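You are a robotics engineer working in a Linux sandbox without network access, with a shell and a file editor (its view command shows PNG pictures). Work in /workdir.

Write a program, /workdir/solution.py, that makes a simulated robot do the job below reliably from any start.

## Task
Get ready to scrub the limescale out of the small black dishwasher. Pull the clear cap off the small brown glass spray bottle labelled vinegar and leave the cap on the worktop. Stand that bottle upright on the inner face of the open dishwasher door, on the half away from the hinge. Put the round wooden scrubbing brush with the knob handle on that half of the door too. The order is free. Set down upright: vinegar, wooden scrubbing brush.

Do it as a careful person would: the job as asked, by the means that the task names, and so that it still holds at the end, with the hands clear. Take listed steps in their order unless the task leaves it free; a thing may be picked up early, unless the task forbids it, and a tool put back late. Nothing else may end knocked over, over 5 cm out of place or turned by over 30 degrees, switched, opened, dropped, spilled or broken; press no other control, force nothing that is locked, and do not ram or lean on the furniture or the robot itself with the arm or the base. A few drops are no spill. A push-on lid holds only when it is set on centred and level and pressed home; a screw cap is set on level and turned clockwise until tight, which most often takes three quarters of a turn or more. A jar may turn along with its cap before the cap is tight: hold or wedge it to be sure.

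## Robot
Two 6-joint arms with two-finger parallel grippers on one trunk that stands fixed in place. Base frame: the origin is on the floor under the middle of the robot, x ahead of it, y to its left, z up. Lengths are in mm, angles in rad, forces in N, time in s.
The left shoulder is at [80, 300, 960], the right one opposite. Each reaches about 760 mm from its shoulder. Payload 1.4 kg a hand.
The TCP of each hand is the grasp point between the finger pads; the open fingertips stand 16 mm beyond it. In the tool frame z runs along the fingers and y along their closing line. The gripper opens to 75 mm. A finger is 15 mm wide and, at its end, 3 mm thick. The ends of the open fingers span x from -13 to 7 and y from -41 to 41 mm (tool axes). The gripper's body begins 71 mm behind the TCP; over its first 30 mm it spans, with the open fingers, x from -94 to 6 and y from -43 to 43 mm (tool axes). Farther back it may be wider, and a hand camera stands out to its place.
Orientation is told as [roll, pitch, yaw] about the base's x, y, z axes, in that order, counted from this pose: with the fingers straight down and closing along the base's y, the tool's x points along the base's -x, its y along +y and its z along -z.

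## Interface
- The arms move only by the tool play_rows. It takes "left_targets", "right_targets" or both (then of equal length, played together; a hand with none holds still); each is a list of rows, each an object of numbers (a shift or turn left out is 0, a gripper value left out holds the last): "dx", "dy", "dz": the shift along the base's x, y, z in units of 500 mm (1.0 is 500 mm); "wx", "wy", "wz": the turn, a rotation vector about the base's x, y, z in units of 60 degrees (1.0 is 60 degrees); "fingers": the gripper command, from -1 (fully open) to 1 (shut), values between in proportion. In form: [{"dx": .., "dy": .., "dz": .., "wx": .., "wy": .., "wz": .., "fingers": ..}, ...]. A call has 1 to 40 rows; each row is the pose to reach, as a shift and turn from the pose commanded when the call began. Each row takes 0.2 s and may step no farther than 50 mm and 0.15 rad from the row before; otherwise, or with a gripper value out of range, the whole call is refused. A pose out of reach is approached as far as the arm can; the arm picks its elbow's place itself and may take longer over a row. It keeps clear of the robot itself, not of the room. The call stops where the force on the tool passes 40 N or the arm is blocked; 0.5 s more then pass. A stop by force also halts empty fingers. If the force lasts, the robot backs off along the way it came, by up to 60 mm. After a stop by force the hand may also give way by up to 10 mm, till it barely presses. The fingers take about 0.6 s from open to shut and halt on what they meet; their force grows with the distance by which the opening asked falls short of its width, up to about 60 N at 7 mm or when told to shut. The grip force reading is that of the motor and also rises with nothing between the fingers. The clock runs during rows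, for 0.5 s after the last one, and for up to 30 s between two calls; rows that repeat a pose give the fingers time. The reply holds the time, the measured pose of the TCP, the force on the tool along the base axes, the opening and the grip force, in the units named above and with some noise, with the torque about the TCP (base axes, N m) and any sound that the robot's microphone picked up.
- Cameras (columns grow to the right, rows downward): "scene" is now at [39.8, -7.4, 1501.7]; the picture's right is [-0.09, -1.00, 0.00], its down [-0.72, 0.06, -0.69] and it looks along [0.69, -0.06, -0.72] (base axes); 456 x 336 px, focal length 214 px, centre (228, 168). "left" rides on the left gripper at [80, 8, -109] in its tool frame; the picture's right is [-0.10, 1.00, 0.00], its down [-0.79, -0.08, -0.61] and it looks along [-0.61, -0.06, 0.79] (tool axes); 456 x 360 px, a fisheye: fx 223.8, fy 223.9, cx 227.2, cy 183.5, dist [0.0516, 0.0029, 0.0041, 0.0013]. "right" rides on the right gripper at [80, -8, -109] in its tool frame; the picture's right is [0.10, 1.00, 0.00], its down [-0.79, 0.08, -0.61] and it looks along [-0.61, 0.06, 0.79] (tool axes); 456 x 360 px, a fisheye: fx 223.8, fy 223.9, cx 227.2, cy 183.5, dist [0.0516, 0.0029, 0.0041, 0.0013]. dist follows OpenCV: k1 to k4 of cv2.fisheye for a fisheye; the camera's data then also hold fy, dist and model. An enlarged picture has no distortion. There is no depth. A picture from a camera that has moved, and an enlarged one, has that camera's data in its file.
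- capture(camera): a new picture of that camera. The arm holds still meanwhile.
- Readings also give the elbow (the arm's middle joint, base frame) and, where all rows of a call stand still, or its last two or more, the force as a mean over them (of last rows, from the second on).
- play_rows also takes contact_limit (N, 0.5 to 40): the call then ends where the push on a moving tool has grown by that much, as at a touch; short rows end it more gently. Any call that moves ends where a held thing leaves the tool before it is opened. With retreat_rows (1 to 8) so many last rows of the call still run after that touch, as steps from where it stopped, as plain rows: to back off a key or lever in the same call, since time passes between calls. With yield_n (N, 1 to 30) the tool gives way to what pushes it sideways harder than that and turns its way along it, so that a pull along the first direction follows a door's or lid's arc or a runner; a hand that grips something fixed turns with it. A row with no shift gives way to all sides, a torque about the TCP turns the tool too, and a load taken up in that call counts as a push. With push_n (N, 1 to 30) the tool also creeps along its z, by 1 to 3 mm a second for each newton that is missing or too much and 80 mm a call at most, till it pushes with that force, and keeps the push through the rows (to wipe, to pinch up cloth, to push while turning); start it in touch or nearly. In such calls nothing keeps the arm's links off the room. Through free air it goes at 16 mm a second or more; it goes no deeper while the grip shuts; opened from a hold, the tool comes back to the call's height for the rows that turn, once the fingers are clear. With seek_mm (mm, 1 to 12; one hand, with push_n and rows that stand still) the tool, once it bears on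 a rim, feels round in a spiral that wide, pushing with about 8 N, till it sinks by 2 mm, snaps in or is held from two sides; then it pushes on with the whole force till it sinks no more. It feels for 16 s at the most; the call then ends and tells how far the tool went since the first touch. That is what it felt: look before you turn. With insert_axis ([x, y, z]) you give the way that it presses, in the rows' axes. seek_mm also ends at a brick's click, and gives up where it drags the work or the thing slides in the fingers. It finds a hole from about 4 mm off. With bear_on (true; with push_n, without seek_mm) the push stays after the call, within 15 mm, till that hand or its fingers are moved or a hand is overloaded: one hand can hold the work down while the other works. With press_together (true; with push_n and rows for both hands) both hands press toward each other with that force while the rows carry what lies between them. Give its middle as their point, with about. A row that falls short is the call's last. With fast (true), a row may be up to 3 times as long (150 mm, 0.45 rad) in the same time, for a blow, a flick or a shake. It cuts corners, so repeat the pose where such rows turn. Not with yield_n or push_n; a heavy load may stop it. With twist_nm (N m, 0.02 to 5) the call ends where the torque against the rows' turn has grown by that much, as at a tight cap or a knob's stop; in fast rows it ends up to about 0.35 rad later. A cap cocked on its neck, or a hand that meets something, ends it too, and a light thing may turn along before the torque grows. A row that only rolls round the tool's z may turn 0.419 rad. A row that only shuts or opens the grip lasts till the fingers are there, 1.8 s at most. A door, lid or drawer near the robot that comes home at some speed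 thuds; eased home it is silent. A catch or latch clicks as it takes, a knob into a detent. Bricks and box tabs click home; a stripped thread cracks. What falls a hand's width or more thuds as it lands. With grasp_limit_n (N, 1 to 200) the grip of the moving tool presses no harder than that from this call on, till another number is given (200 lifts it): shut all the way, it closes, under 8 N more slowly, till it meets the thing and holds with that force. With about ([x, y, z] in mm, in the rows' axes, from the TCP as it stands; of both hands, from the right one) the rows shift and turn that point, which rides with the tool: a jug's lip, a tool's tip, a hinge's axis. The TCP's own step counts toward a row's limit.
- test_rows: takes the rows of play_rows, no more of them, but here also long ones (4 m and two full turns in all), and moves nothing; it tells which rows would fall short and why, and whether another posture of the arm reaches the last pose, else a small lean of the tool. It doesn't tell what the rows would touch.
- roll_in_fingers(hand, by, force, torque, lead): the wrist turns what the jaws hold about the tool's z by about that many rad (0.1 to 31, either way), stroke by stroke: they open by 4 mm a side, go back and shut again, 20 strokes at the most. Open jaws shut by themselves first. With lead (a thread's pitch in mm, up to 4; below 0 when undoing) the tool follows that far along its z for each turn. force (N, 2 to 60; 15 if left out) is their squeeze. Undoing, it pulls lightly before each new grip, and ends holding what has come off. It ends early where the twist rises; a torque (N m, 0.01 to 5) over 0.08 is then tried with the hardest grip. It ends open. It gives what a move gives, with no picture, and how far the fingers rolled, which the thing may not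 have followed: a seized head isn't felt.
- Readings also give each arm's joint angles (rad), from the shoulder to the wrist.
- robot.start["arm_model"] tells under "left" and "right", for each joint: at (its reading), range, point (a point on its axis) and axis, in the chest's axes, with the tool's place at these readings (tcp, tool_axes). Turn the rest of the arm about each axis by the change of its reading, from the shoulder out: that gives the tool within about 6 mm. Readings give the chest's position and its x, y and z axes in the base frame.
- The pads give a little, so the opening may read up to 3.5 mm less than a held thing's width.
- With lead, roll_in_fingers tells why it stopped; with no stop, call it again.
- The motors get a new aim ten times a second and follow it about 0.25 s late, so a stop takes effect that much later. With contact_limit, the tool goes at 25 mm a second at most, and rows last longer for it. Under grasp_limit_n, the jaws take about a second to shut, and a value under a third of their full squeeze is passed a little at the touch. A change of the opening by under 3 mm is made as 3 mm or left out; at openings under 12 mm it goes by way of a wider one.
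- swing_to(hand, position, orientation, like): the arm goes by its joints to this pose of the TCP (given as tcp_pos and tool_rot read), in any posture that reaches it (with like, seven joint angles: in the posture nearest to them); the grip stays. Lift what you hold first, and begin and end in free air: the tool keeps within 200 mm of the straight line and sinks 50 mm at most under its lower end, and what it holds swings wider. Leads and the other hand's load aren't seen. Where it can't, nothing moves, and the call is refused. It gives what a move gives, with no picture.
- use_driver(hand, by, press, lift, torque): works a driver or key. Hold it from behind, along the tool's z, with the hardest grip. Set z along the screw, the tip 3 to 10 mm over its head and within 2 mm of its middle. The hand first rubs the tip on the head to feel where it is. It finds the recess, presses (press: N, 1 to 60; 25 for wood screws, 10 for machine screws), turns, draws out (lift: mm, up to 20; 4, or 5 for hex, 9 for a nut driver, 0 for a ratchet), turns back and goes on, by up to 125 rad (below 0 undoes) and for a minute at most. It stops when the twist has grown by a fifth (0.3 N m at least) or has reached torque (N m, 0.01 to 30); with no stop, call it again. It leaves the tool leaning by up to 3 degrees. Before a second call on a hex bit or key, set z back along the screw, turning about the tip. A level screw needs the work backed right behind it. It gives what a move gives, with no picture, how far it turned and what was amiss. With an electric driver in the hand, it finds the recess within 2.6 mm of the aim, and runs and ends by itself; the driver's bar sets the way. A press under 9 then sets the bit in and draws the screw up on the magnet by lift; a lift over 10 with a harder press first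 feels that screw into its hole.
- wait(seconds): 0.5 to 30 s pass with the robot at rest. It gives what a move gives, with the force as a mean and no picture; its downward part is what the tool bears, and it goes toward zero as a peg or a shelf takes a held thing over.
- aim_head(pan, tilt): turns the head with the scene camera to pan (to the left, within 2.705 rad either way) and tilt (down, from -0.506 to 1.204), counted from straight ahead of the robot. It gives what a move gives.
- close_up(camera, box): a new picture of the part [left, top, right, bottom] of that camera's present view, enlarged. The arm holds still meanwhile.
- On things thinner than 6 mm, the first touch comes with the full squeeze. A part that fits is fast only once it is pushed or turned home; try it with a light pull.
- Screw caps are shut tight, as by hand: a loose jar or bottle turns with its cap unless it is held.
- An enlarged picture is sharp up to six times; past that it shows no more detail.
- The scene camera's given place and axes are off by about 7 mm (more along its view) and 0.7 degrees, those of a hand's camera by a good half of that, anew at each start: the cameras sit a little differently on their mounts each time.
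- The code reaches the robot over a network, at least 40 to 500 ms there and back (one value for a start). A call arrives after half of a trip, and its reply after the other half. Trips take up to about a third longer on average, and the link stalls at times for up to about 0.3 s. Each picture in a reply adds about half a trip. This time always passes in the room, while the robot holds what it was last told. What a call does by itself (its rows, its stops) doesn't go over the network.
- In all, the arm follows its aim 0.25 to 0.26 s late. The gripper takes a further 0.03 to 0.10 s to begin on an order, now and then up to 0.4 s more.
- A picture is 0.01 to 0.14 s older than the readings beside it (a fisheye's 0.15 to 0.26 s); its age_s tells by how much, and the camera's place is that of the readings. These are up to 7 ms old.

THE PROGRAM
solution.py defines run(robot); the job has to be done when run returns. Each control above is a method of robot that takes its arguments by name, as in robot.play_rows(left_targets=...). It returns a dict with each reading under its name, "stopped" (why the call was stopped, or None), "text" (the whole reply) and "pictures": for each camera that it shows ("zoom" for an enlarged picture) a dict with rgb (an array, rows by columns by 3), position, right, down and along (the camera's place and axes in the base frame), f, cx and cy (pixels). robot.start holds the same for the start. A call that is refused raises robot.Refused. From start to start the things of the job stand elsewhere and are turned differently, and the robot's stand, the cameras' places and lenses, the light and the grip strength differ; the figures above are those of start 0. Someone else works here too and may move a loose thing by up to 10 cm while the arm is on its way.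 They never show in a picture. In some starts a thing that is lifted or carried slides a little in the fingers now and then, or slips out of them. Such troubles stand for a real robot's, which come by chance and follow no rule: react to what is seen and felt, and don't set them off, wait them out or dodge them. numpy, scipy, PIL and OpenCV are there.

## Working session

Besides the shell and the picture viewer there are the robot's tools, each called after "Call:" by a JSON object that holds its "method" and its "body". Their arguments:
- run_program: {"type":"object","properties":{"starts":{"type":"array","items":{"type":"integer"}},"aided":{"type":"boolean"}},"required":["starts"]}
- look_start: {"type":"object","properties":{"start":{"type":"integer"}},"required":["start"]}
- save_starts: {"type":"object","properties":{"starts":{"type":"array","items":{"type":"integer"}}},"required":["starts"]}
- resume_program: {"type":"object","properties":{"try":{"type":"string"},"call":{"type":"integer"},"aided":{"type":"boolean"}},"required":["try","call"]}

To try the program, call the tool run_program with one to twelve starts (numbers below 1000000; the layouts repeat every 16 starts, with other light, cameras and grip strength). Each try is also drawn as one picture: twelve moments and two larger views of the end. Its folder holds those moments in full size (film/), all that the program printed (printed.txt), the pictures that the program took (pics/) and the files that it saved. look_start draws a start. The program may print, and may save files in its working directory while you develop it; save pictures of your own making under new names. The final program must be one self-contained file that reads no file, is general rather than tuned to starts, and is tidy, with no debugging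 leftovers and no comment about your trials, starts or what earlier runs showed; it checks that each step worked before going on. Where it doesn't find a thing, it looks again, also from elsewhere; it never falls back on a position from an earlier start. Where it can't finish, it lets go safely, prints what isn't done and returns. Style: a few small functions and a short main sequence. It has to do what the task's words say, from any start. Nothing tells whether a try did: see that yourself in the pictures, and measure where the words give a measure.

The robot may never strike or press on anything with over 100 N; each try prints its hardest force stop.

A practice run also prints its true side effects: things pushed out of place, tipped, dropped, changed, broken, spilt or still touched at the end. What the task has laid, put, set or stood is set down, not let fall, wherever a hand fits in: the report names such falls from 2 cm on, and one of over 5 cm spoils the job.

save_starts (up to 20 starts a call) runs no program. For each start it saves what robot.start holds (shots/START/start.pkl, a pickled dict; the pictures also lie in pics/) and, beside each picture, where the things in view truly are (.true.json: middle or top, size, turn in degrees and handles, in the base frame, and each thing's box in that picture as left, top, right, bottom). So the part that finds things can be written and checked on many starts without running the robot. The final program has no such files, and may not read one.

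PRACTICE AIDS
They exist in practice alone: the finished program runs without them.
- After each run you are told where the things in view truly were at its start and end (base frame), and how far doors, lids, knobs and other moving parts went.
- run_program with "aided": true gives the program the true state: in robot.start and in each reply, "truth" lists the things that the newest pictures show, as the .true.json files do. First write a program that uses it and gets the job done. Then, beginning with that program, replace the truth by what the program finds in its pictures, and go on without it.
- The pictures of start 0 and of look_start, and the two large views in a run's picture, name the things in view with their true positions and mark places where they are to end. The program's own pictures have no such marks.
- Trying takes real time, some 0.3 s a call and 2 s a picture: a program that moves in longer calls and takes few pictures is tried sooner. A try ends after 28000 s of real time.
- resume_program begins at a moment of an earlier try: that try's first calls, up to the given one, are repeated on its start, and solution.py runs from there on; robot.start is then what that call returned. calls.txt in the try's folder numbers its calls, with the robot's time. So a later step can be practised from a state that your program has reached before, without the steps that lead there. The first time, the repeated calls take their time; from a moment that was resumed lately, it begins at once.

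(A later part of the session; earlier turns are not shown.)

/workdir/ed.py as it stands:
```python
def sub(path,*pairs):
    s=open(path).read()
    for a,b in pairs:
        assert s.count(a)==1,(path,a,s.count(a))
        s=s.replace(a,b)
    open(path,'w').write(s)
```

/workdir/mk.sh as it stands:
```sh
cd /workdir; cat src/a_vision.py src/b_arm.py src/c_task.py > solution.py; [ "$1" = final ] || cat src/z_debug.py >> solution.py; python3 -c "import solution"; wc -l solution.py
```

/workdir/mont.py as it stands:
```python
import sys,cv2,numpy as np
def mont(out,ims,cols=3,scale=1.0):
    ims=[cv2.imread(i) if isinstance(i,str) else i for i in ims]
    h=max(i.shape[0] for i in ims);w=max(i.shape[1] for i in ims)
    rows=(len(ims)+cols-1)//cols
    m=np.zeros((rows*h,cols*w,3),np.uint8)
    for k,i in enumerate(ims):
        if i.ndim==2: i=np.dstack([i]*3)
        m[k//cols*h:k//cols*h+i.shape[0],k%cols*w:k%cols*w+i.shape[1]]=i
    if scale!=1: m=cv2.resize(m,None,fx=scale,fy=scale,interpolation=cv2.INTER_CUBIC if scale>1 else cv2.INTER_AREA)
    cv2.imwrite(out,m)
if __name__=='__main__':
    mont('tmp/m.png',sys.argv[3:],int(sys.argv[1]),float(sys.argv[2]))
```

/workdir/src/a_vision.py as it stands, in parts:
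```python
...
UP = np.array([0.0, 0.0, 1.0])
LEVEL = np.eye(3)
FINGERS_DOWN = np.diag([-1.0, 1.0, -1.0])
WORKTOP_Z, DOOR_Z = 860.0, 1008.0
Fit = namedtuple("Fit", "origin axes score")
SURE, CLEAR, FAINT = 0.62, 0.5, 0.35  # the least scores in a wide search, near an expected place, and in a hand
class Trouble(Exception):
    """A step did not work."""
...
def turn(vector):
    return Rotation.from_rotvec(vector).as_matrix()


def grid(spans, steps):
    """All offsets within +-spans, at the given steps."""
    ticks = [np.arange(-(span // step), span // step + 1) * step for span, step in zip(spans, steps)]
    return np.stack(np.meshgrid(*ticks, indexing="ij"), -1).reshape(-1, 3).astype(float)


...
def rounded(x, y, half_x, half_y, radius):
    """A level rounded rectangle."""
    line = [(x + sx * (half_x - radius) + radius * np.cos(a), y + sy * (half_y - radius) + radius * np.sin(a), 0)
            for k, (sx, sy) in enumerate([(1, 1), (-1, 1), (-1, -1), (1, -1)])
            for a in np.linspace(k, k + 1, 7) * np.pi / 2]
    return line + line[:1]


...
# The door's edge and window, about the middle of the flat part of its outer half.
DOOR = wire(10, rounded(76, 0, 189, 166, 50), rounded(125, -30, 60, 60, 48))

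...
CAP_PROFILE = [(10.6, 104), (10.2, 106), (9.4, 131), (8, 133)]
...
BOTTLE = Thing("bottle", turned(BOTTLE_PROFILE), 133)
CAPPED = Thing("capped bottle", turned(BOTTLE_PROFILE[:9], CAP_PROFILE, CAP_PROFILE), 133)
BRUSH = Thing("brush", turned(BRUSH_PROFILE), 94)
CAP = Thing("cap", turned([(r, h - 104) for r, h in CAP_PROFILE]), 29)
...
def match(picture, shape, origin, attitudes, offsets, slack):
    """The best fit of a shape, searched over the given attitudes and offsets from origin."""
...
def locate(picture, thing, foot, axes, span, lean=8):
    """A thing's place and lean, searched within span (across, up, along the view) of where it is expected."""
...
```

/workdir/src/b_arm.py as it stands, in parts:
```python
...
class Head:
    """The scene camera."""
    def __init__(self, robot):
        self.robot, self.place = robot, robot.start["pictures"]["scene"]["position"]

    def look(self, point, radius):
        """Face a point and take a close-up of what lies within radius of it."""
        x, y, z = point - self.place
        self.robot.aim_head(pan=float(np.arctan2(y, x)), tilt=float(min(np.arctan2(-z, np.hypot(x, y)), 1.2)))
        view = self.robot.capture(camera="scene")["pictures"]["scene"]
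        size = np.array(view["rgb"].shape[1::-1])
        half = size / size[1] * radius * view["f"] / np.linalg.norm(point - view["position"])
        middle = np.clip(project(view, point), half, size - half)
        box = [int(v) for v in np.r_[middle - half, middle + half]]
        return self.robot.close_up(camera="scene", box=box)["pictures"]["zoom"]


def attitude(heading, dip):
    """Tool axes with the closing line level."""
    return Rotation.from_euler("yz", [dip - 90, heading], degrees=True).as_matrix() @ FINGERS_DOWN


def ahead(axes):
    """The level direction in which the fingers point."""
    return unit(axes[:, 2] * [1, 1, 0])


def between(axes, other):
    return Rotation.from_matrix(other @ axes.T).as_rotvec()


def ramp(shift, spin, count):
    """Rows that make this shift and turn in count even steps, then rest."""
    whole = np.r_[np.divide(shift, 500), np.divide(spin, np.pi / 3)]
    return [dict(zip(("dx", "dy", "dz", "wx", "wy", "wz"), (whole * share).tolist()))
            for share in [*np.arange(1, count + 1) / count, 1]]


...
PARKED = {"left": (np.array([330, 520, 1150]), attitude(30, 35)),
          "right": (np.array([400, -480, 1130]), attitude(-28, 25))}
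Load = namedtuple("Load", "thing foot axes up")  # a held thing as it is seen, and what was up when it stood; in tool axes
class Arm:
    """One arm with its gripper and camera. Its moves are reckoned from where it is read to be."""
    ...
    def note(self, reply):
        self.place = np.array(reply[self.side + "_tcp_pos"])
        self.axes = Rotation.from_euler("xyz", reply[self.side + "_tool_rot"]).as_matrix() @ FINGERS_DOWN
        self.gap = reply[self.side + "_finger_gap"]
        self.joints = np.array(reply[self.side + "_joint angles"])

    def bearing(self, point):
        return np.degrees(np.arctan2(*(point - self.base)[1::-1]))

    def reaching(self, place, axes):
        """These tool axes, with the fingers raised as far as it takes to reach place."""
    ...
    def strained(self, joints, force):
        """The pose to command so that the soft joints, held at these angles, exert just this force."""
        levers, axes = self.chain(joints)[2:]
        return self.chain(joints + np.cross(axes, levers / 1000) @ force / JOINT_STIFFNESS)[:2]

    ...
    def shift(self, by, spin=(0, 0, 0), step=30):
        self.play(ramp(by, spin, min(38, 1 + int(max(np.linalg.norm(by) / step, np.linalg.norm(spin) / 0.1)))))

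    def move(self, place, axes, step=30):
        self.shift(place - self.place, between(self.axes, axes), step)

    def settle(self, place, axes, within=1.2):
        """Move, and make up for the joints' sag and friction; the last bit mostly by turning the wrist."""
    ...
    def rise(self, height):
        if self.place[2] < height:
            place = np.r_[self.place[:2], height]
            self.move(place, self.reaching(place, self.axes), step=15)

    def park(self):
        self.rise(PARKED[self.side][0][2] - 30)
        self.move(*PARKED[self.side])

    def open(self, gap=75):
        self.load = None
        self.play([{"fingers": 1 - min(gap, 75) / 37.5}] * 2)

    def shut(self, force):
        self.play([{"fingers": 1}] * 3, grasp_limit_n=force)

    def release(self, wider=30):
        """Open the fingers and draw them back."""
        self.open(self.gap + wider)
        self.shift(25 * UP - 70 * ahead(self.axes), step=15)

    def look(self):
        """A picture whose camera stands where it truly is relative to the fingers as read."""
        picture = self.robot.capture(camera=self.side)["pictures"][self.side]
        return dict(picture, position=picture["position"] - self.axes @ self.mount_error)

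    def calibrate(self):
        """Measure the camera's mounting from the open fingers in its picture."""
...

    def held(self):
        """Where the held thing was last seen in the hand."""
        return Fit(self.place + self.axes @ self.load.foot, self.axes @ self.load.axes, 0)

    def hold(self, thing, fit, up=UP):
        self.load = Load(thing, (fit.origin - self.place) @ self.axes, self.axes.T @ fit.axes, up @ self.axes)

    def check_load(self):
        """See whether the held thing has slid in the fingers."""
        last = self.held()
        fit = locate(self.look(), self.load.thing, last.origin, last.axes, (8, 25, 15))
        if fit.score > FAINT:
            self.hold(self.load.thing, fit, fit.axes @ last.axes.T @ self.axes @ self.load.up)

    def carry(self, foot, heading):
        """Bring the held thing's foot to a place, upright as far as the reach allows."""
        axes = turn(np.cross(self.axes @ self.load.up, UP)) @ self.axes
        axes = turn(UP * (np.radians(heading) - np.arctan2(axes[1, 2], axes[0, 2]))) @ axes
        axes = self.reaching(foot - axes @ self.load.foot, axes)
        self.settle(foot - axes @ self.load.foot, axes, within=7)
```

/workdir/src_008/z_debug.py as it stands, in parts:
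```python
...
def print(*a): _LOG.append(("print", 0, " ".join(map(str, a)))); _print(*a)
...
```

View /workdir/tmp/m.png

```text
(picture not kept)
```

```bash
cd /workdir && cat src/a_vision.py src/b_arm.py > solution.py && cat >> solution.py <<'E'

def run(robot):
    robot.start["arm_model"] = None
    def mv(p,ax):
        r=robot.wait(seconds=0.5)
        a=Rotation.from_euler("xyz", r["right_tool_rot"]).as_matrix() @ FINGERS_DOWN
        robot.play_rows(right_targets=ramp(np.array(p)-r["right_tcp_pos"],between(a,ax),30))
    r=robot.capture(camera="left")
    print([(t['name'],t['centre'],t['tilt'],t['foot_top_z']) for t in r['truth'] if t['name']=='vinegar mister'])
    mv([380,60,1030],attitude(80,30))
    robot.capture(camera="right")
    robot.close_up(camera="right",box=[114,80,342,260])
    mv([370,170,1030],attitude(65,25))
    robot.close_up(camera="right",box=[76,30,380,270])
E
```

```text
(no output)
```

Call:
{"method": "resume_program", "body": {"try": "011_start1", "call": 174, "aided": true}}

```text
start 1: the program ran to its end; ended at 289 s after 8 calls; force stops 0; side effects: mister is still touched; picture: runs/012_start1/film.png
truly, at the start (base frame, mm): vinegar mister middle [651.0, -243.0, 915.0], turned 86.0 degrees; open dishwasher door top [555.0, 251.0, 1008.0], turned 0.0 degrees; wooden scrubbing brush middle [600.0, -150.0, 907.0], turned 0.0 degrees; vinegar mister cap middle [651.0, -243.0, 978.0], turned 86.0 degrees; vinegar mister button middle [651.0, -243.0, 981.0], slid to -0.0 (shut 0.0, open 4.0); dishwasher door middle [631.0, 250.0, 987.0], turned to 89.0 degrees (shut 0.0, open 89.0)
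truly, at the end (base frame, mm): vinegar mister middle [550.0, 316.0, 1065.0], turned -99.0 degrees; open dishwasher door top [555.0, 251.0, 1008.0], turned 0.0 degrees; wooden scrubbing brush middle [559.0, 188.0, 1055.0], turned 49.0 degrees; vinegar mister button middle [545.0, 317.0, 1131.0], slid to -0.0 (shut 0.0, open 4.0); dishwasher door middle [631.0, 251.0, 987.0], turned to 89.0 degrees (shut 0.0, open 89.0); dishwasher filter middle [885.0, 341.0, 980.0], turned 0.0 degrees; sump cover middle [885.0, 223.0, 987.0], turned 0.0 degrees; water tank middle [877.0, 251.0, 905.0], slid to 0.0 (shut 0.0, open 200.0); chilli jar clip middle [819.0, 353.0, 787.0], turned to -0.0 degrees (shut 0.0, open 80.0); pepper jar clip middle [818.0, 259.0, 787.0], turned to -0.0 degrees (shut 0.0, open 80.0); pepper jar lid middle [853.0, 279.0, 809.0], turned to -0.0 degrees (shut 0.0, open 150.0); chilli jar lid middle [850.0, 379.0, 809.0], turned to -0.0 degrees (shut 0.0, open 150.0); herbs jar clip middle [812.0, 466.0, 787.0], turned to -0.0 degrees (shut 0.0, open 80.0); lid middle [830.0, 128.0, 812.0], turned 0.0 degrees; tub light button middle [829.0, 266.0, 1336.0], slid to -0.0 (shut 0.0, open 2.0); herbs jar lid middle [850.0, 479.0, 809.0], turned to -0.0 degrees (shut 0.0, open 150.0)
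truly, parts that move: vinegar mister button slides from 0 (shut) to 4 (open) mm: -0 at the start, -0 to -0 on the way, -0 at the end; dishwasher door turns from 0 (shut) to 89 (open) degrees: 89 at the start, 89 to 89 on the way, 89 at the end; top kitchen unit drawer slides from 0 (shut) to 655 (open) mm: 0 at the start, 0 to 0 on the way, 0 at the end; sign slider slides from 0 (shut) to 58 (open) mm: 0 at the start, 0 to 0 on the way, 0 at the end; second kitchen unit drawer slides from 0 (shut) to 655 (open) mm: 0 at the start, 0 to 0 on the way, 0 at the end; water tank slides from 0 (shut) to 200 (open) mm: 0 at the start, 0 to 0 on the way, 0 at the end; pepper jar clip turns from 0 (shut) to 80 (open) degrees: -0 at the start, -0 to -0 on the way, -0 at the end; pepper jar lid turns from 0 (shut) to 150 (open) degrees: -0 at the start, -0 to -0 on the way, -0 at the end
[('vinegar mister', [550.0, 316.0, 1065.0], 4, [1008.0, 1122.0])]
```

```bash
cd /workdir && sh mk.sh; ls runs/012_start1/pics/*.png | tail -5; python3 mont.py 2 1.7 $(ls runs/012_start1/pics/*.png | tail -4)
```

```text
621 solution.py
runs/012_start1/pics/208_left.png
runs/012_start1/pics/212_right.png
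runs/012_start1/pics/213_zoom.png
runs/012_start1/pics/216_zoom.png
```

View /workdir/tmp/m.png

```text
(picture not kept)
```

```bash
cd /workdir && python3 - <<'E'
from ed import sub
sub('src/a_vision.py',
('rounded(76, 0, 189, 166, 50), rounded(125, -30, 60, 60, 48)','rounded(70, -3, 189, 166, 50), rounded(119, -33, 60, 60, 48)'))
s=open('src/b_arm.py').read()
s=s[:s.index('    def held(self)')]+'''    def held(self):
        """Where the held thing was last seen in the hand."""
        return Fit(self.place + self.axes @ self.load.foot, self.axes @ self.load.axes, 0)

    def hold(self, thing, fit, up=UP):
        self.load = Load(thing, (fit.origin - self.place) @ self.axes, self.axes.T @ fit.axes, up @ self.axes)

    def grip_point(self, fit):
        """The point of a thing's axis that lies between the fingers."""
        return fit.origin + fit.axes[:, 2] * ((self.place - fit.origin) @ fit.axes[:, 2])

    def check_load(self):
        """See how far the held thing has slid or swung in the fingers."""
        last = self.held()
        fit = locate(self.look(), self.load.thing, last.origin, last.axes, (8, 30, 15))
        if fit.score > FAINT:
            fit = fit._replace(origin=fit.origin + self.grip_point(last) - self.grip_point(fit))
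            self.hold(self.load.thing, fit, fit.axes @ last.axes.T @ self.axes @ self.load.up)

    def carry(self, foot, heading):
        """Bring the held thing's foot to a place, upright as far as the reach allows."""
        axes = turn(np.cross(self.axes @ self.load.up, UP)) @ self.axes
        axes = turn(UP * (np.radians(heading) - azimuth(axes[:, 2]))) @ axes
        axes = self.reaching(foot - axes @ self.load.foot, axes)
        self.settle(foot - axes @ self.load.foot, axes, within=7)
'''
open('src/b_arm.py','w').write(s)
sub('src/b_arm.py',
('''        self.robot, self.place = robot, robot.start["pictures"]["scene"]["position"]
''','''        self.robot, self.place = robot, robot.start["pictures"]["scene"]["position"]
        self.error = np.zeros(3)  # of what it places straight ahead
'''),
('''["pictures"]["zoom"]

''','''["pictures"]["zoom"]

    def learn(self, seen, found):
        """Take in that what it saw at one place was found by a hand at another."""
        self.error = turn(-azimuth(seen) * UP) @ (seen - found) * [1, 1, 0]

    def corrected(self, seen):
        return seen - 0.8 * turn(azimuth(seen) * UP) @ self.error

'''),
('np.degrees(np.arctan2(*(point - self.base)[1::-1]))','np.degrees(azimuth(point - self.base))'),
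('''        self.rise(PARKED[self.side][0][2] - 30)
        self.move(*PARKED[self.side])
''','''        place, axes = PARKED[self.side]
        if np.linalg.norm(place - self.place) > 30:
            self.rise(place[2] - 30)
            self.move(place, axes)
'''),
('25 * UP - 70 * ahead(self.axes), step=15','20 * UP - 70 * self.axes[:, 2], step=15'))
sub('src/a_vision.py',('def grid(','''def azimuth(vector):
    return np.arctan2(vector[1], vector[0])


def grid('''))
E
cat > src/c_task.py <<'E'


# ---------------------------------------------------------------- grasping, setting down, pulling

# Where a thing is taken, how wide it is there, and how far beyond the TCP its axis lies.
Grip = namedtuple("Grip", "height width beyond dip opening force standoffs")
KNOB = Grip(65, 30, 2, 22, 56, 40, (150, 90, 35))
COLLAR = Grip(95, 22, 3, 18, 50, 50, (150, 90, 35))
BODY = Grip(29, 43, 5, 15, 75, 60, (70, 30))
CAP_WALL = Grip(120, 20, 3, 42, 42, 25, (55, 25))


def close_in(arm, thing, foot, grip, axes, least):
    """Bring the open fingers round an upright thing, looking anew at each standoff; give its last fit."""
    def aim(fit):
        return fit.origin + fit.axes[:, 2] * grip.height - grip.beyond * axes[:, 2]

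    fit, doubt = Fit(foot, LEVEL, 0), 60
    for back in [*grip.standoffs, 0, 0, 0, 0]:
        target, span = aim(fit), np.clip(back, 20, 110)
        arm.settle(target - back * ahead(axes) + back / 8 * UP, axes, within=1.2 + back / 15)
        fit = locate(arm.look(), thing, fit.origin, LEVEL, (span, min(span, 35), span))
        if fit.score < least or np.linalg.norm(aim(fit) - target) > doubt:
            raise Trouble(f"the {thing.name} is not where the {arm.side} hand expected it")
        if np.linalg.norm(aim(fit) - arm.place) < 3.5:
            return fit
        axes, doubt = turn(ahead(axes) * -(axes[:, 1] @ fit.axes[:, 2])) @ axes, 25
    raise Trouble(f"the {arm.side} hand does not come to rest at the {thing.name}")


def grasp(arm, thing, foot, grip, axes, least):
    """Take hold of a thing, or else draw the hand back."""
    try:
        arm.open(grip.opening)
        arm.hold(thing, close_in(arm, thing, foot, grip, axes, least))
        arm.shut(grip.force)
        if abs(arm.gap - grip.width) > 4:
            raise Trouble(f"the {arm.side} hand has a bad hold of the {thing.name}")
    except Trouble:
        arm.release(12)
        raise


def touch_down(arm, level):
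    """Lower the load in small steps till it stops sinking; tell whether that is at the given level."""
    heights = [arm.place[2]]
    while len(heights) < 6 or heights[-4] - heights[-1] > 3:
        if arm.held().origin[2] < level - 25:
            return False
        arm.shift(-4 * UP)
        heights.append(arm.place[2])
    arm.shift(8 * UP)
    return arm.held().origin[2] < level + 35


def set_down(arm, spot, heading, over):
    """Carry the load that far over a spot, lower it till it stands there, and take the hand away."""
    arm.rise(spot[2] + over + (arm.place - arm.held().origin)[2])
    for height in (over, 45):
        arm.check_load()
        arm.carry(spot + height * UP, heading)
    if not touch_down(arm, spot[2]):
        raise Trouble(f"the {arm.load.thing.name} found no footing")
    arm.release()
    arm.park()


def pull_apart(robot, left, right):
    """Draw the hands apart along the bottle's axis, harder and harder; tell whether something gave."""
    pulls = [(arm, arm.joints, sign * arm.held().axes[:, 2]) for arm, sign in ((left, -1), (right, 1))]
    parted = right.place[2] - left.place[2] + 40
    for force in range(0, 38, 2):
        rows = {}
        for arm, joints, way in pulls:
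            (place, axes), (next_place, next_axes) = (arm.strained(joints, way * f) for f in (force, force + 2))
            rows[arm.side + "_targets"] = ramp(next_place - place, between(axes, next_axes), 1)
        reply = robot.play_rows(**rows)
        left.note(reply)
        right.note(reply)
        if reply["stopped"] or right.place[2] - left.place[2] > parted:
            break
    return right.place[2] - left.place[2] > parted


def clear_heading(arm, foot, others):
    """The heading nearest to straight out at which the hand passes the other things."""
    backs = np.arange(0, 281, 20)
    widths = np.minimum(32 + 0.4 * backs, 58) + 23

    def worth(heading):
        hand = foot - np.outer(backs, ahead(attitude(heading, 0)))
        room = min([25] + [(np.linalg.norm(hand - other, axis=1) - widths).min() for other in others])
        return room - 0.3 * abs(heading - arm.bearing(foot))

    return max(arm.bearing(foot) + np.arange(-40, 41, 5), key=worth)


def standing(picture, things, middle, span, least):
    """The feet of those things that the picture shows upright on a level surface, within span of middle."""
    offsets, slack = grid([span, span, 0], [3, 3, 1]), [10, 10, 0, 0, 0, 0]
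    fits = {thing: match(picture, thing.shape, middle, [LEVEL], offsets, slack) for thing in things}
    return {thing: fit.origin for thing, fit in fits.items() if fit.score > least}


# ---------------------------------------------------------------- the job

WORKTOP_VIEW = np.array([640.0, -220.0, WORKTOP_Z])  # the middles of the areas that are searched
DOOR_VIEW = np.array([600.0, 220.0, DOOR_Z])
MEETING = np.array([280.0, -40.0, 1040.0])  # in free air between the arms
# Near the door's free edge, so that the left hand's camera hangs clear beyond it.
DOOR_SPOTS = {BRUSH: [-12, -62, 0], BOTTLE: [-18, 55, 0]}
GOALS = {CAP: "the cap pulled off and left on the worktop",
         BOTTLE: "the vinegar bottle upright on the outer half of the door",
         BRUSH: "the scrubbing brush upright on the outer half of the door"}


class Job:
    """The job's state and steps. Each step can be begun anew after a trouble."""

    def __init__(self, robot):
        self.robot, self.head = robot, Head(robot)
        self.left, self.right = Arm(robot, "left"), Arm(robot, "right")
        self.door = self.vacant = None
        self.capped, self.cap_grip = True, CAP_WALL
        self.undone, self.spots = set(GOALS), {}

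    def advance(self):
        """Take the step that follows from what the hands hold."""
        in_right = self.right.load and self.right.load.thing
        if not self.door:
            self.get_ready()
        elif in_right is BRUSH:
            self.stand_on_door(self.right)
        elif in_right is BOTTLE:
            self.hand_over()
        elif in_right is CAP:
            self.put(self.right, *self.vacant, 160)
        elif self.left.load and self.capped:
            self.uncap()
        elif self.left.load:
            self.stand_on_door(self.left)
        else:
            self.review()
            if self.undone:
                self.pick_nearest()

    def get_ready(self):
        """Raise the arms out of the head's view, and measure their cameras and the door."""
        for arm in (self.right, self.left):
            arm.move(np.array([240, arm.place[1], arm.place[2] + 20]), arm.axes)
            arm.rise(1030)
            arm.move(*PARKED[arm.side])
            arm.calibrate()
        for picture in self.views(self.left, DOOR_VIEW):
            door = match(picture, DOOR, DOOR_VIEW - [70, 0, 0], [LEVEL], grid([180, 200, 0], [4, 4, 1]),
                         [10, 10, 0, 0, 0, 0.03])
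            if door.score > CLEAR:
                self.door = door
                return
        raise Trouble("the open door is not to be seen")

    def views(self, arm, middle):
        """Pictures of a surface: by the head, then by the arm's camera from two sides."""
        yield self.head.look(middle + 40 * UP, 270)
        for side in (-20, 20):
            axes = attitude(arm.bearing(middle) + side, 50)
            arm.move(middle * [1, 1, 0] + 1130 * UP - 260 * ahead(axes), axes)
            picture = arm.look()
            arm.park()
            yield picture

    def search(self):
        """Where the things that are still to be fetched stand on the worktop."""
        for picture in self.views(self.right, WORKTOP_VIEW):
            feet = standing(picture, self.undone - {CAP}, WORKTOP_VIEW, 260, SURE)
            if feet:
                return feet
        raise Trouble("nothing that is still wanted is seen standing on the worktop")

    def pick_nearest(self):
        """Lift the nearer of the things with the right hand."""
        arm, feet = self.right, self.search()
        thing = min(feet, key=lambda thing: np.linalg.norm(feet[thing] - arm.base))
        foot, grip = feet.pop(thing), KNOB if thing is BRUSH else COLLAR
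        heading = clear_heading(arm, foot, feet.values())
        axes = arm.reaching(foot + (grip.height + 20) * UP, attitude(heading, grip.dip))
        for height in (220, grip.height + 30):
            arm.move(foot + height * UP - grip.standoffs[0] * ahead(axes), axes)
        now = standing(self.head.look(foot + 50 * UP, 200), [thing], foot, 120, SURE).get(thing)
        if now is not None and np.linalg.norm(now - foot) > 15:
            raise Trouble(f"the {thing.name} has been moved")
        grasp(arm, thing, foot + 10 * UP, grip, axes, CLEAR)
        if now is not None:
            self.head.learn(now, arm.grip_point(arm.held()))
        self.vacant = self.vacant or (foot, heading)
        arm.shift(70 * UP - 5 * ahead(axes), -0.08 * axes[:, 1], step=15)

    def hand_over(self):
        """Pass the bottle from the right hand to the left."""
        self.right.rise(1120)
        self.left.move(MEETING + [0, 170, 70], attitude(-85, BODY.dip))
        self.right.check_load()
        self.right.carry(MEETING, 90)
        grasp(self.left, BOTTLE, self.right.held().origin, BODY, attitude(-90, BODY.dip), FAINT)
        self.right.release(12)

    def uncap(self):
        """Pull the cap off the bottle in the left hand."""
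        left, right = self.left, self.right
        left.carry(MEETING, -90)
        grasp(right, CAPPED, left.held().origin, self.cap_grip, attitude(90, CAP_WALL.dip), FAINT)
        parted = pull_apart(self.robot, left, right)
        if left.gap < BODY.width - 10:
            left.open()
            right.load = right.load._replace(thing=BOTTLE)
            raise Trouble("the bottle came along with its cap")
        if not parted or right.gap < CAP_WALL.width - 5:
            right.release(12)
            self.cap_grip = self.cap_grip._replace(force=self.cap_grip.force + 10)
            raise Trouble("the cap did not come off")
        self.capped = False
        right.load = right.load._replace(thing=CAP, foot=right.load.foot + right.load.axes[:, 2] * CAP_PROFILE[0][1])
        right.shift(20 * UP - 70 * ahead(right.axes))
        left.carry(MEETING, -90)

    def put(self, arm, spot, heading, over):
        """Set the load on a spot that the head has seen; each further try goes a little less far."""
        thing = arm.load.thing
        tried = self.spots.get(thing) is not None
        self.spots[thing] = spot - 12 * tried * ahead(attitude(heading, 0))
        set_down(arm, self.head.corrected(self.spots[thing]), heading, over)

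    def stand_on_door(self, arm):
        spot = self.door.origin + self.door.axes @ DOOR_SPOTS[arm.load.thing]
        if arm is self.left:
            self.put(arm, spot, 0, 160)
        else:
            self.put(arm, spot, arm.bearing(spot), 75)

    def review(self):
        """With the hands clear, see which things stand where they were put."""
        self.right.park()
        self.left.park()
        self.undone = set(GOALS)
        for thing, spot in self.spots.items():
            self.undone -= set(standing(self.head.look(spot + 40 * UP, 150), [thing], spot, 36, CLEAR))

    def give_up(self):
        """Set down what the hands still hold, and draw them back."""
        if self.right.load:
            self.put(self.right, *self.vacant, 160)
        self.right.park()
        if self.left.load:
            self.stand_on_door(self.left)
        self.review()


def run(robot):
    job, troubles = Job(robot), 0
    while job.undone and troubles < 10:
        try:
            if troubles < 7:
                job.advance()
            else:
                job.give_up()
                break
        except (Trouble, robot.Refused) as trouble:
            print(f"Trouble: {trouble}")
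            troubles += 1
    for thing in job.undone:
        print(f"Not done: {GOALS[thing]}")
E
sh mk.sh
```

```text
694 solution.py
```

Call:
{"method": "run_program", "body": {"starts": [1,6,9,7,12,15], "aided": true}}

```text
start 1: the program ran to its end; ended at 307 s after 212 calls; force stops 0; side effects: none; picture: runs/013_start1/film.png
truly, at the start (base frame, mm): vinegar mister middle [651.0, -243.0, 915.0], turned 86.0 degrees; open dishwasher door top [555.0, 251.0, 1008.0], turned 0.0 degrees; wooden scrubbing brush middle [600.0, -150.0, 907.0], turned 0.0 degrees; vinegar mister cap middle [651.0, -243.0, 978.0], turned 86.0 degrees; vinegar mister button middle [651.0, -243.0, 981.0], slid to -0.0 (shut 0.0, open 4.0); dishwasher door middle [631.0, 250.0, 987.0], turned to 89.0 degrees (shut 0.0, open 89.0)
truly, at the end (base frame, mm): vinegar mister middle [544.0, 306.0, 1064.0], turned -99.0 degrees; open dishwasher door top [555.0, 251.0, 1008.0], turned 0.0 degrees; wooden scrubbing brush middle [561.0, 185.0, 1055.0], turned 29.0 degrees; vinegar mister button middle [545.0, 306.0, 1129.0], slid to -0.0 (shut 0.0, open 4.0); dishwasher door middle [631.0, 251.0, 987.0], turned to 89.0 degrees (shut 0.0, open 89.0); vinegar mister cap middle [656.0, -245.0, 874.0], turned 82.0 degrees; potted plant middle [374.0, 909.0, 1185.0], turned 0.0 degrees
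truly, parts that move: vinegar mister button slides from 0 (shut) to 4 (open) mm: -0 at the start, -0 to -0 on the way, -0 at the end; dishwasher door turns from 0 (shut) to 89 (open) degrees: 89 at the start, 89 to 89 on the way, 89 at the end; top kitchen unit drawer slides from 0 (shut) to 655 (open) mm: 0 at the start, 0 to 0 on the way, 0 at the end; start key slides from 0 (shut) to 2 (open) mm: -0 at the start, -0 to -0 on the way, -0 at the end; power key slides from 0 (shut) to 2 (open) mm: -0 at the start, -0 to -0 on the way, -0 at the end; second kitchen unit drawer slides from 0 (shut) to 655 (open) mm: 0 at the start, 0 to 0 on the way, 0 at the end; sign slider slides from 0 (shut) to 58 (open) mm: 0 at the start, 0 to 0 on the way, 0 at the end; tub light button slides from 0 (shut) to 2 (open) mm: -0 at the start, -0 to -0 on the way, -0 at the end
Trouble: the brush is not where the right hand expected it

start 6: the program ran to its end; ended at 248 s after 184 calls; force stops 0; side effects: none; picture: runs/013_start6/film.png
truly, at the start (base frame, mm): vinegar mister middle [664.0, -227.0, 915.0], turned -86.0 degrees; open dishwasher door top [555.0, 201.0, 1008.0], turned 0.0 degrees; wooden scrubbing brush middle [600.0, -200.0, 907.0], turned 0.0 degrees; vinegar mister cap middle [664.0, -227.0, 978.0], turned -86.0 degrees; vinegar mister button middle [664.0, -227.0, 981.0], slid to -0.0 (shut 0.0, open 4.0); dishwasher door middle [631.0, 200.0, 987.0], turned to 89.0 degrees (shut 0.0, open 89.0)
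truly, at the end (base frame, mm): vinegar mister middle [546.0, 258.0, 1063.0], turned 72.0 degrees; open dishwasher door top [555.0, 201.0, 1008.0], turned 0.0 degrees; wooden scrubbing brush middle [552.0, 132.0, 1055.0], turned 14.0 degrees; vinegar mister button middle [548.0, 258.0, 1129.0], slid to -0.0 (shut 0.0, open 4.0); potted plant middle [374.0, 859.0, 1185.0], turned 0.0 degrees; vinegar mister cap middle [661.0, -225.0, 874.0], turned -88.0 degrees
truly, parts that move: vinegar mister button slides from 0 (shut) to 4 (open) mm: -0 at the start, -0 to -0 on the way, -0 at the end; dishwasher door turns from 0 (shut) to 89 (open) degrees: 89 at the start, 89 to 89 on the way, 89 at the end; start key slides from 0 (shut) to 2 (open) mm: -0 at the start, -0 to -0 on the way, -0 at the end; power key slides from 0 (shut) to 2 (open) mm: -0 at the start, -0 to -0 on the way, -0 at the end; top kitchen unit drawer slides from 0 (shut) to 655 (open) mm: 0 at the start, 0 to 0 on the way, 0 at the end; second kitchen unit drawer slides from 0 (shut) to 655 (open) mm: 0 at the start, 0 to 0 on the way, 0 at the end; sign slider slides from 0 (shut) to 58 (open) mm: 0 at the start, 0 to 0 on the way, 0 at the end; tub light button slides from 0 (shut) to 2 (open) mm: -0 at the start, -0 to -0 on the way, -0 at the end
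Trouble: the brush is not where the right hand expected it

start 9: the program ran to its end; ended at 341 s after 196 calls; force stops 0; side effects: none; picture: runs/013_start9/film.png
truly, at the start (base frame, mm): vinegar mister middle [630.0, -84.0, 915.0], turned -161.0 degrees; open dishwasher door top [555.0, 251.0, 1008.0], turned 0.0 degrees; wooden scrubbing brush middle [600.0, -150.0, 907.0], turned 0.0 degrees; vinegar mister cap middle [630.0, -84.0, 978.0], turned -161.0 degrees; vinegar mister button middle [630.0, -84.0, 981.0], slid to -0.0 (shut 0.0, open 4.0); dishwasher door middle [631.0, 250.0, 987.0], turned to 89.0 degrees (shut 0.0, open 89.0)
truly, at the end (base frame, mm): vinegar mister middle [525.0, 314.0, 1064.0], turned -3.0 degrees; open dishwasher door top [555.0, 251.0, 1008.0], turned 0.0 degrees; wooden scrubbing brush middle [551.0, 191.0, 1055.0], turned 22.0 degrees; vinegar mister button middle [526.0, 314.0, 1130.0], slid to -0.0 (shut 0.0, open 4.0); potted plant middle [374.0, 909.0, 1185.0], turned 0.0 degrees; dishwasher door middle [631.0, 251.0, 987.0], turned to 89.0 degrees (shut 0.0, open 89.0)
truly, parts that move: vinegar mister button slides from 0 (shut) to 4 (open) mm: -0 at the start, -0 to -0 on the way, -0 at the end; dishwasher door turns from 0 (shut) to 89 (open) degrees: 89 at the start, 89 to 89 on the way, 89 at the end; top kitchen unit drawer slides from 0 (shut) to 655 (open) mm: 0 at the start, 0 to 0 on the way, 0 at the end; start key slides from 0 (shut) to 2 (open) mm: -0 at the start, -0 to -0 on the way, -0 at the end; power key slides from 0 (shut) to 2 (open) mm: -0 at the start, -0 to -0 on the way, -0 at the end; second kitchen unit drawer slides from 0 (shut) to 655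 (open) mm: 0 at the start, 0 to 0 on the way, 0 at the end; sign slider slides from 0 (shut) to 58 (open) mm: 0 at the start, 0 to 0 on the way, 0 at the end; tub light button slides from 0 (shut) to 2 (open) mm: -0 at the start, -0 to -0 on the way, -0 at the end
Trouble: the bottle is not where the left hand expected it

start 7: the program ran to its end; ended at 332 s after 253 calls; force stops 0; side effects: none; picture: runs/013_start7/film.png
truly, at the start (base frame, mm): vinegar mister middle [626.0, -129.0, 915.0], turned 115.0 degrees; open dishwasher door top [505.0, 201.0, 1008.0], turned 0.0 degrees; wooden scrubbing brush middle [550.0, -200.0, 907.0], turned 0.0 degrees; vinegar mister cap middle [626.0, -129.0, 978.0], turned 115.0 degrees; vinegar mister button middle [626.0, -129.0, 981.0], slid to -0.0 (shut 0.0, open 4.0); dishwasher door middle [581.0, 200.0, 987.0], turned to 89.0 degrees (shut 0.0, open 89.0); herbs jar clip middle [762.0, 416.0, 787.0], turned to -0.0 degrees (shut 0.0, open 80.0); turmeric jar clip middle [766.0, 493.0, 787.0], turned to -0.0 degrees (shut 0.0, open 80.0); chilli jar clip middle [769.0, 303.0, 787.0], turned to -0.0 degrees (shut 0.0, open 80.0); top kitchen unit drawer middle [773.0, -375.0, 733.0], slid to 0.0 (shut 0.0, open 655.0); herbs jar lid middle [800.0, 429.0, 809.0], turned to -0.0 degrees (shut 0.0, open 150.0); chilli jar lid middle [800.0, 329.0, 809.0], turned to -0.0 degrees (shut 0.0, open 150.0); herbs jar middle [796.0, 428.0, 766.0], turned -70.0 degrees; turmeric jar lid middle [801.0, 513.0, 809.0], turned to -0.0 degrees (shut 0.0, open 150.0); chilli jar middle [796.0, 327.0, 766.0], turned -50.0 degrees; pepper jar clip middle [768.0, 209.0, 787.0], turned to -0.0 degrees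 (shut 0.0, open 80.0)
truly, at the end (base frame, mm): vinegar mister middle [503.0, 259.0, 1063.0], turned -84.0 degrees; open dishwasher door top [505.0, 201.0, 1008.0], turned 0.0 degrees; wooden scrubbing brush middle [493.0, 148.0, 1055.0], turned 33.0 degrees; vinegar mister button middle [504.0, 259.0, 1129.0], slid to -0.0 (shut 0.0, open 4.0); potted plant middle [324.0, 859.0, 1185.0], turned 0.0 degrees; vinegar mister cap middle [562.0, -200.0, 874.0], turned 107.0 degrees; dishwasher door middle [581.0, 201.0, 987.0], turned to 89.0 degrees (shut 0.0, open 89.0)
truly, parts that move: vinegar mister button slides from 0 (shut) to 4 (open) mm: -0 at the start, -0 to -0 on the way, -0 at the end; dishwasher door turns from 0 (shut) to 89 (open) degrees: 89 at the start, 89 to 89 on the way, 89 at the end; herbs jar clip turns from 0 (shut) to 80 (open) degrees: -0 at the start, -0 to -0 on the way, -0 at the end; turmeric jar clip turns from 0 (shut) to 80 (open) degrees: -0 at the start, -0 to -0 on the way, -0 at the end; chilli jar clip turns from 0 (shut) to 80 (open) degrees: -0 at the start, -0 to -0 on the way, -0 at the end; top kitchen unit drawer slides from 0 (shut) to 655 (open) mm: 0 at the start, 0 to 0 on the way, 0 at the end; herbs jar lid turns from 0 (shut) to 150 (open) degrees: -0 at the start, -0 to -0 on the way, -0 at the end; chilli jar lid turns from 0 (shut) to 150 (open) degrees: -0 at the start, -0 to -0 on the way, -0 at the end
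Trouble: the bottle is not where the right hand expected it
Trouble: the bottle is not where the right hand expected it
Trouble: the bottle is not where the right hand expected it
Trouble: the bottle is not where the right hand expected it

start 12: the program ran to its end; ended at 243 s after 181 calls; force stops 0; side effects: none; picture: runs/013_start12/film.png
truly, at the start (base frame, mm): vinegar mister middle [758.0, -261.0, 915.0], turned -136.0 degrees; open dishwasher door top [555.0, 201.0, 1008.0], turned 0.0 degrees; wooden scrubbing brush middle [600.0, -200.0, 907.0], turned 0.0 degrees; dishwasher door middle [631.0, 200.0, 987.0], turned to 89.0 degrees (shut 0.0, open 89.0)
truly, at the end (base frame, mm): vinegar mister middle [529.0, 240.0, 1064.0], turned 49.0 degrees; open dishwasher door top [555.0, 201.0, 1008.0], turned 0.0 degrees; wooden scrubbing brush middle [543.0, 125.0, 1055.0], turned 33.0 degrees; vinegar mister button middle [530.0, 240.0, 1130.0], slid to -0.0 (shut 0.0, open 4.0); potted plant middle [374.0, 859.0, 1185.0], turned 0.0 degrees; vinegar mister cap middle [608.0, -203.0, 874.0], turned -104.0 degrees
truly, parts that move: dishwasher door turns from 0 (shut) to 89 (open) degrees: 89 at the start, 89 to 89 on the way, 89 at the end; vinegar mister button slides from 0 (shut) to 4 (open) mm: -0 at the start, -0 to -0 on the way, -0 at the end; top kitchen unit drawer slides from 0 (shut) to 655 (open) mm: 0 at the start, 0 to 0 on the way, 0 at the end; start key slides from 0 (shut) to 2 (open) mm: -0 at the start, -0 to -0 on the way, -0 at the end; power key slides from 0 (shut) to 2 (open) mm: -0 at the start, -0 to -0 on the way, -0 at the end; second kitchen unit drawer slides from 0 (shut) to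 655 (open) mm: 0 at the start, 0 to 0 on the way, 0 at the end; sign slider slides from 0 (shut) to 58 (open) mm: 0 at the start, 0 to 0 on the way, 0 at the end; tub light button slides from 0 (shut) to 2 (open) mm: -0 at the start, -0 to -0 on the way, -0 at the end

start 15: the program ran to its end; ended at 265 s after 193 calls; force stops 0; side effects: none; picture: runs/013_start15/film.png
truly, at the start (base frame, mm): vinegar mister middle [620.0, -229.0, 915.0], turned -12.0 degrees; open dishwasher door top [555.0, 251.0, 1008.0], turned 0.0 degrees; wooden scrubbing brush middle [600.0, -150.0, 907.0], turned 0.0 degrees; vinegar mister cap middle [620.0, -229.0, 978.0], turned -12.0 degrees; vinegar mister button middle [620.0, -229.0, 981.0], slid to -0.0 (shut 0.0, open 4.0); dishwasher door middle [631.0, 250.0, 987.0], turned to 89.0 degrees (shut 0.0, open 89.0)
truly, at the end (base frame, mm): vinegar mister middle [605.0, -155.0, 915.0], turned -13.0 degrees; open dishwasher door top [555.0, 251.0, 1008.0], turned 0.0 degrees; wooden scrubbing brush middle [567.0, 186.0, 1055.0], turned 32.0 degrees; vinegar mister button middle [605.0, -155.0, 981.0], slid to -0.0 (shut 0.0, open 4.0); vinegar mister cap middle [605.0, -155.0, 978.0], turned -13.0 degrees; dishwasher door middle [631.0, 251.0, 987.0], turned to 89.0 degrees (shut 0.0, open 89.0)
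truly, parts that move: vinegar mister button slides from 0 (shut) to 4 (open) mm: -0 at the start, -0 to -0 on the way, -0 at the end; dishwasher door turns from 0 (shut) to 89 (open) degrees: 89 at the start, 89 to 89 on the way, 89 at the end; start key slides from 0 (shut) to 2 (open) mm: -0 at the start, -0 to -0 on the way, -0 at the end; power key slides from 0 (shut) to 2 (open) mm: -0 at the start, -0 to -0 on the way, -0 at the end; top kitchen unit drawer slides from 0 (shut) to 655 (open) mm: 0 at the start, 0 to 0 on the way, 0 at the end; second kitchen unit drawer slides from 0 (shut) to 655 (open) mm: 0 at the start, 0 to 0 on the way, 0 at the end; sign slider slides from 0 (shut) to 58 (open) mm: 0 at the start, 0 to 0 on the way, 0 at the end; tub light button slides from 0 (shut) to 2 (open) mm: -0 at the start, -0 to -0 on the way, -0 at the end
Trouble: the bottle is not where the left hand expected it
Trouble: the bottle is not where the left hand expected it
Trouble: the bottle is not where the left hand expected it
Trouble: the bottle is not where the left hand expected it
Trouble: the bottle is not where the left hand expected it
Trouble: the bottle is not where the left hand expected it
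Trouble: the bottle is not where the left hand expected it
Not done: the cap pulled off and left on the worktop
```

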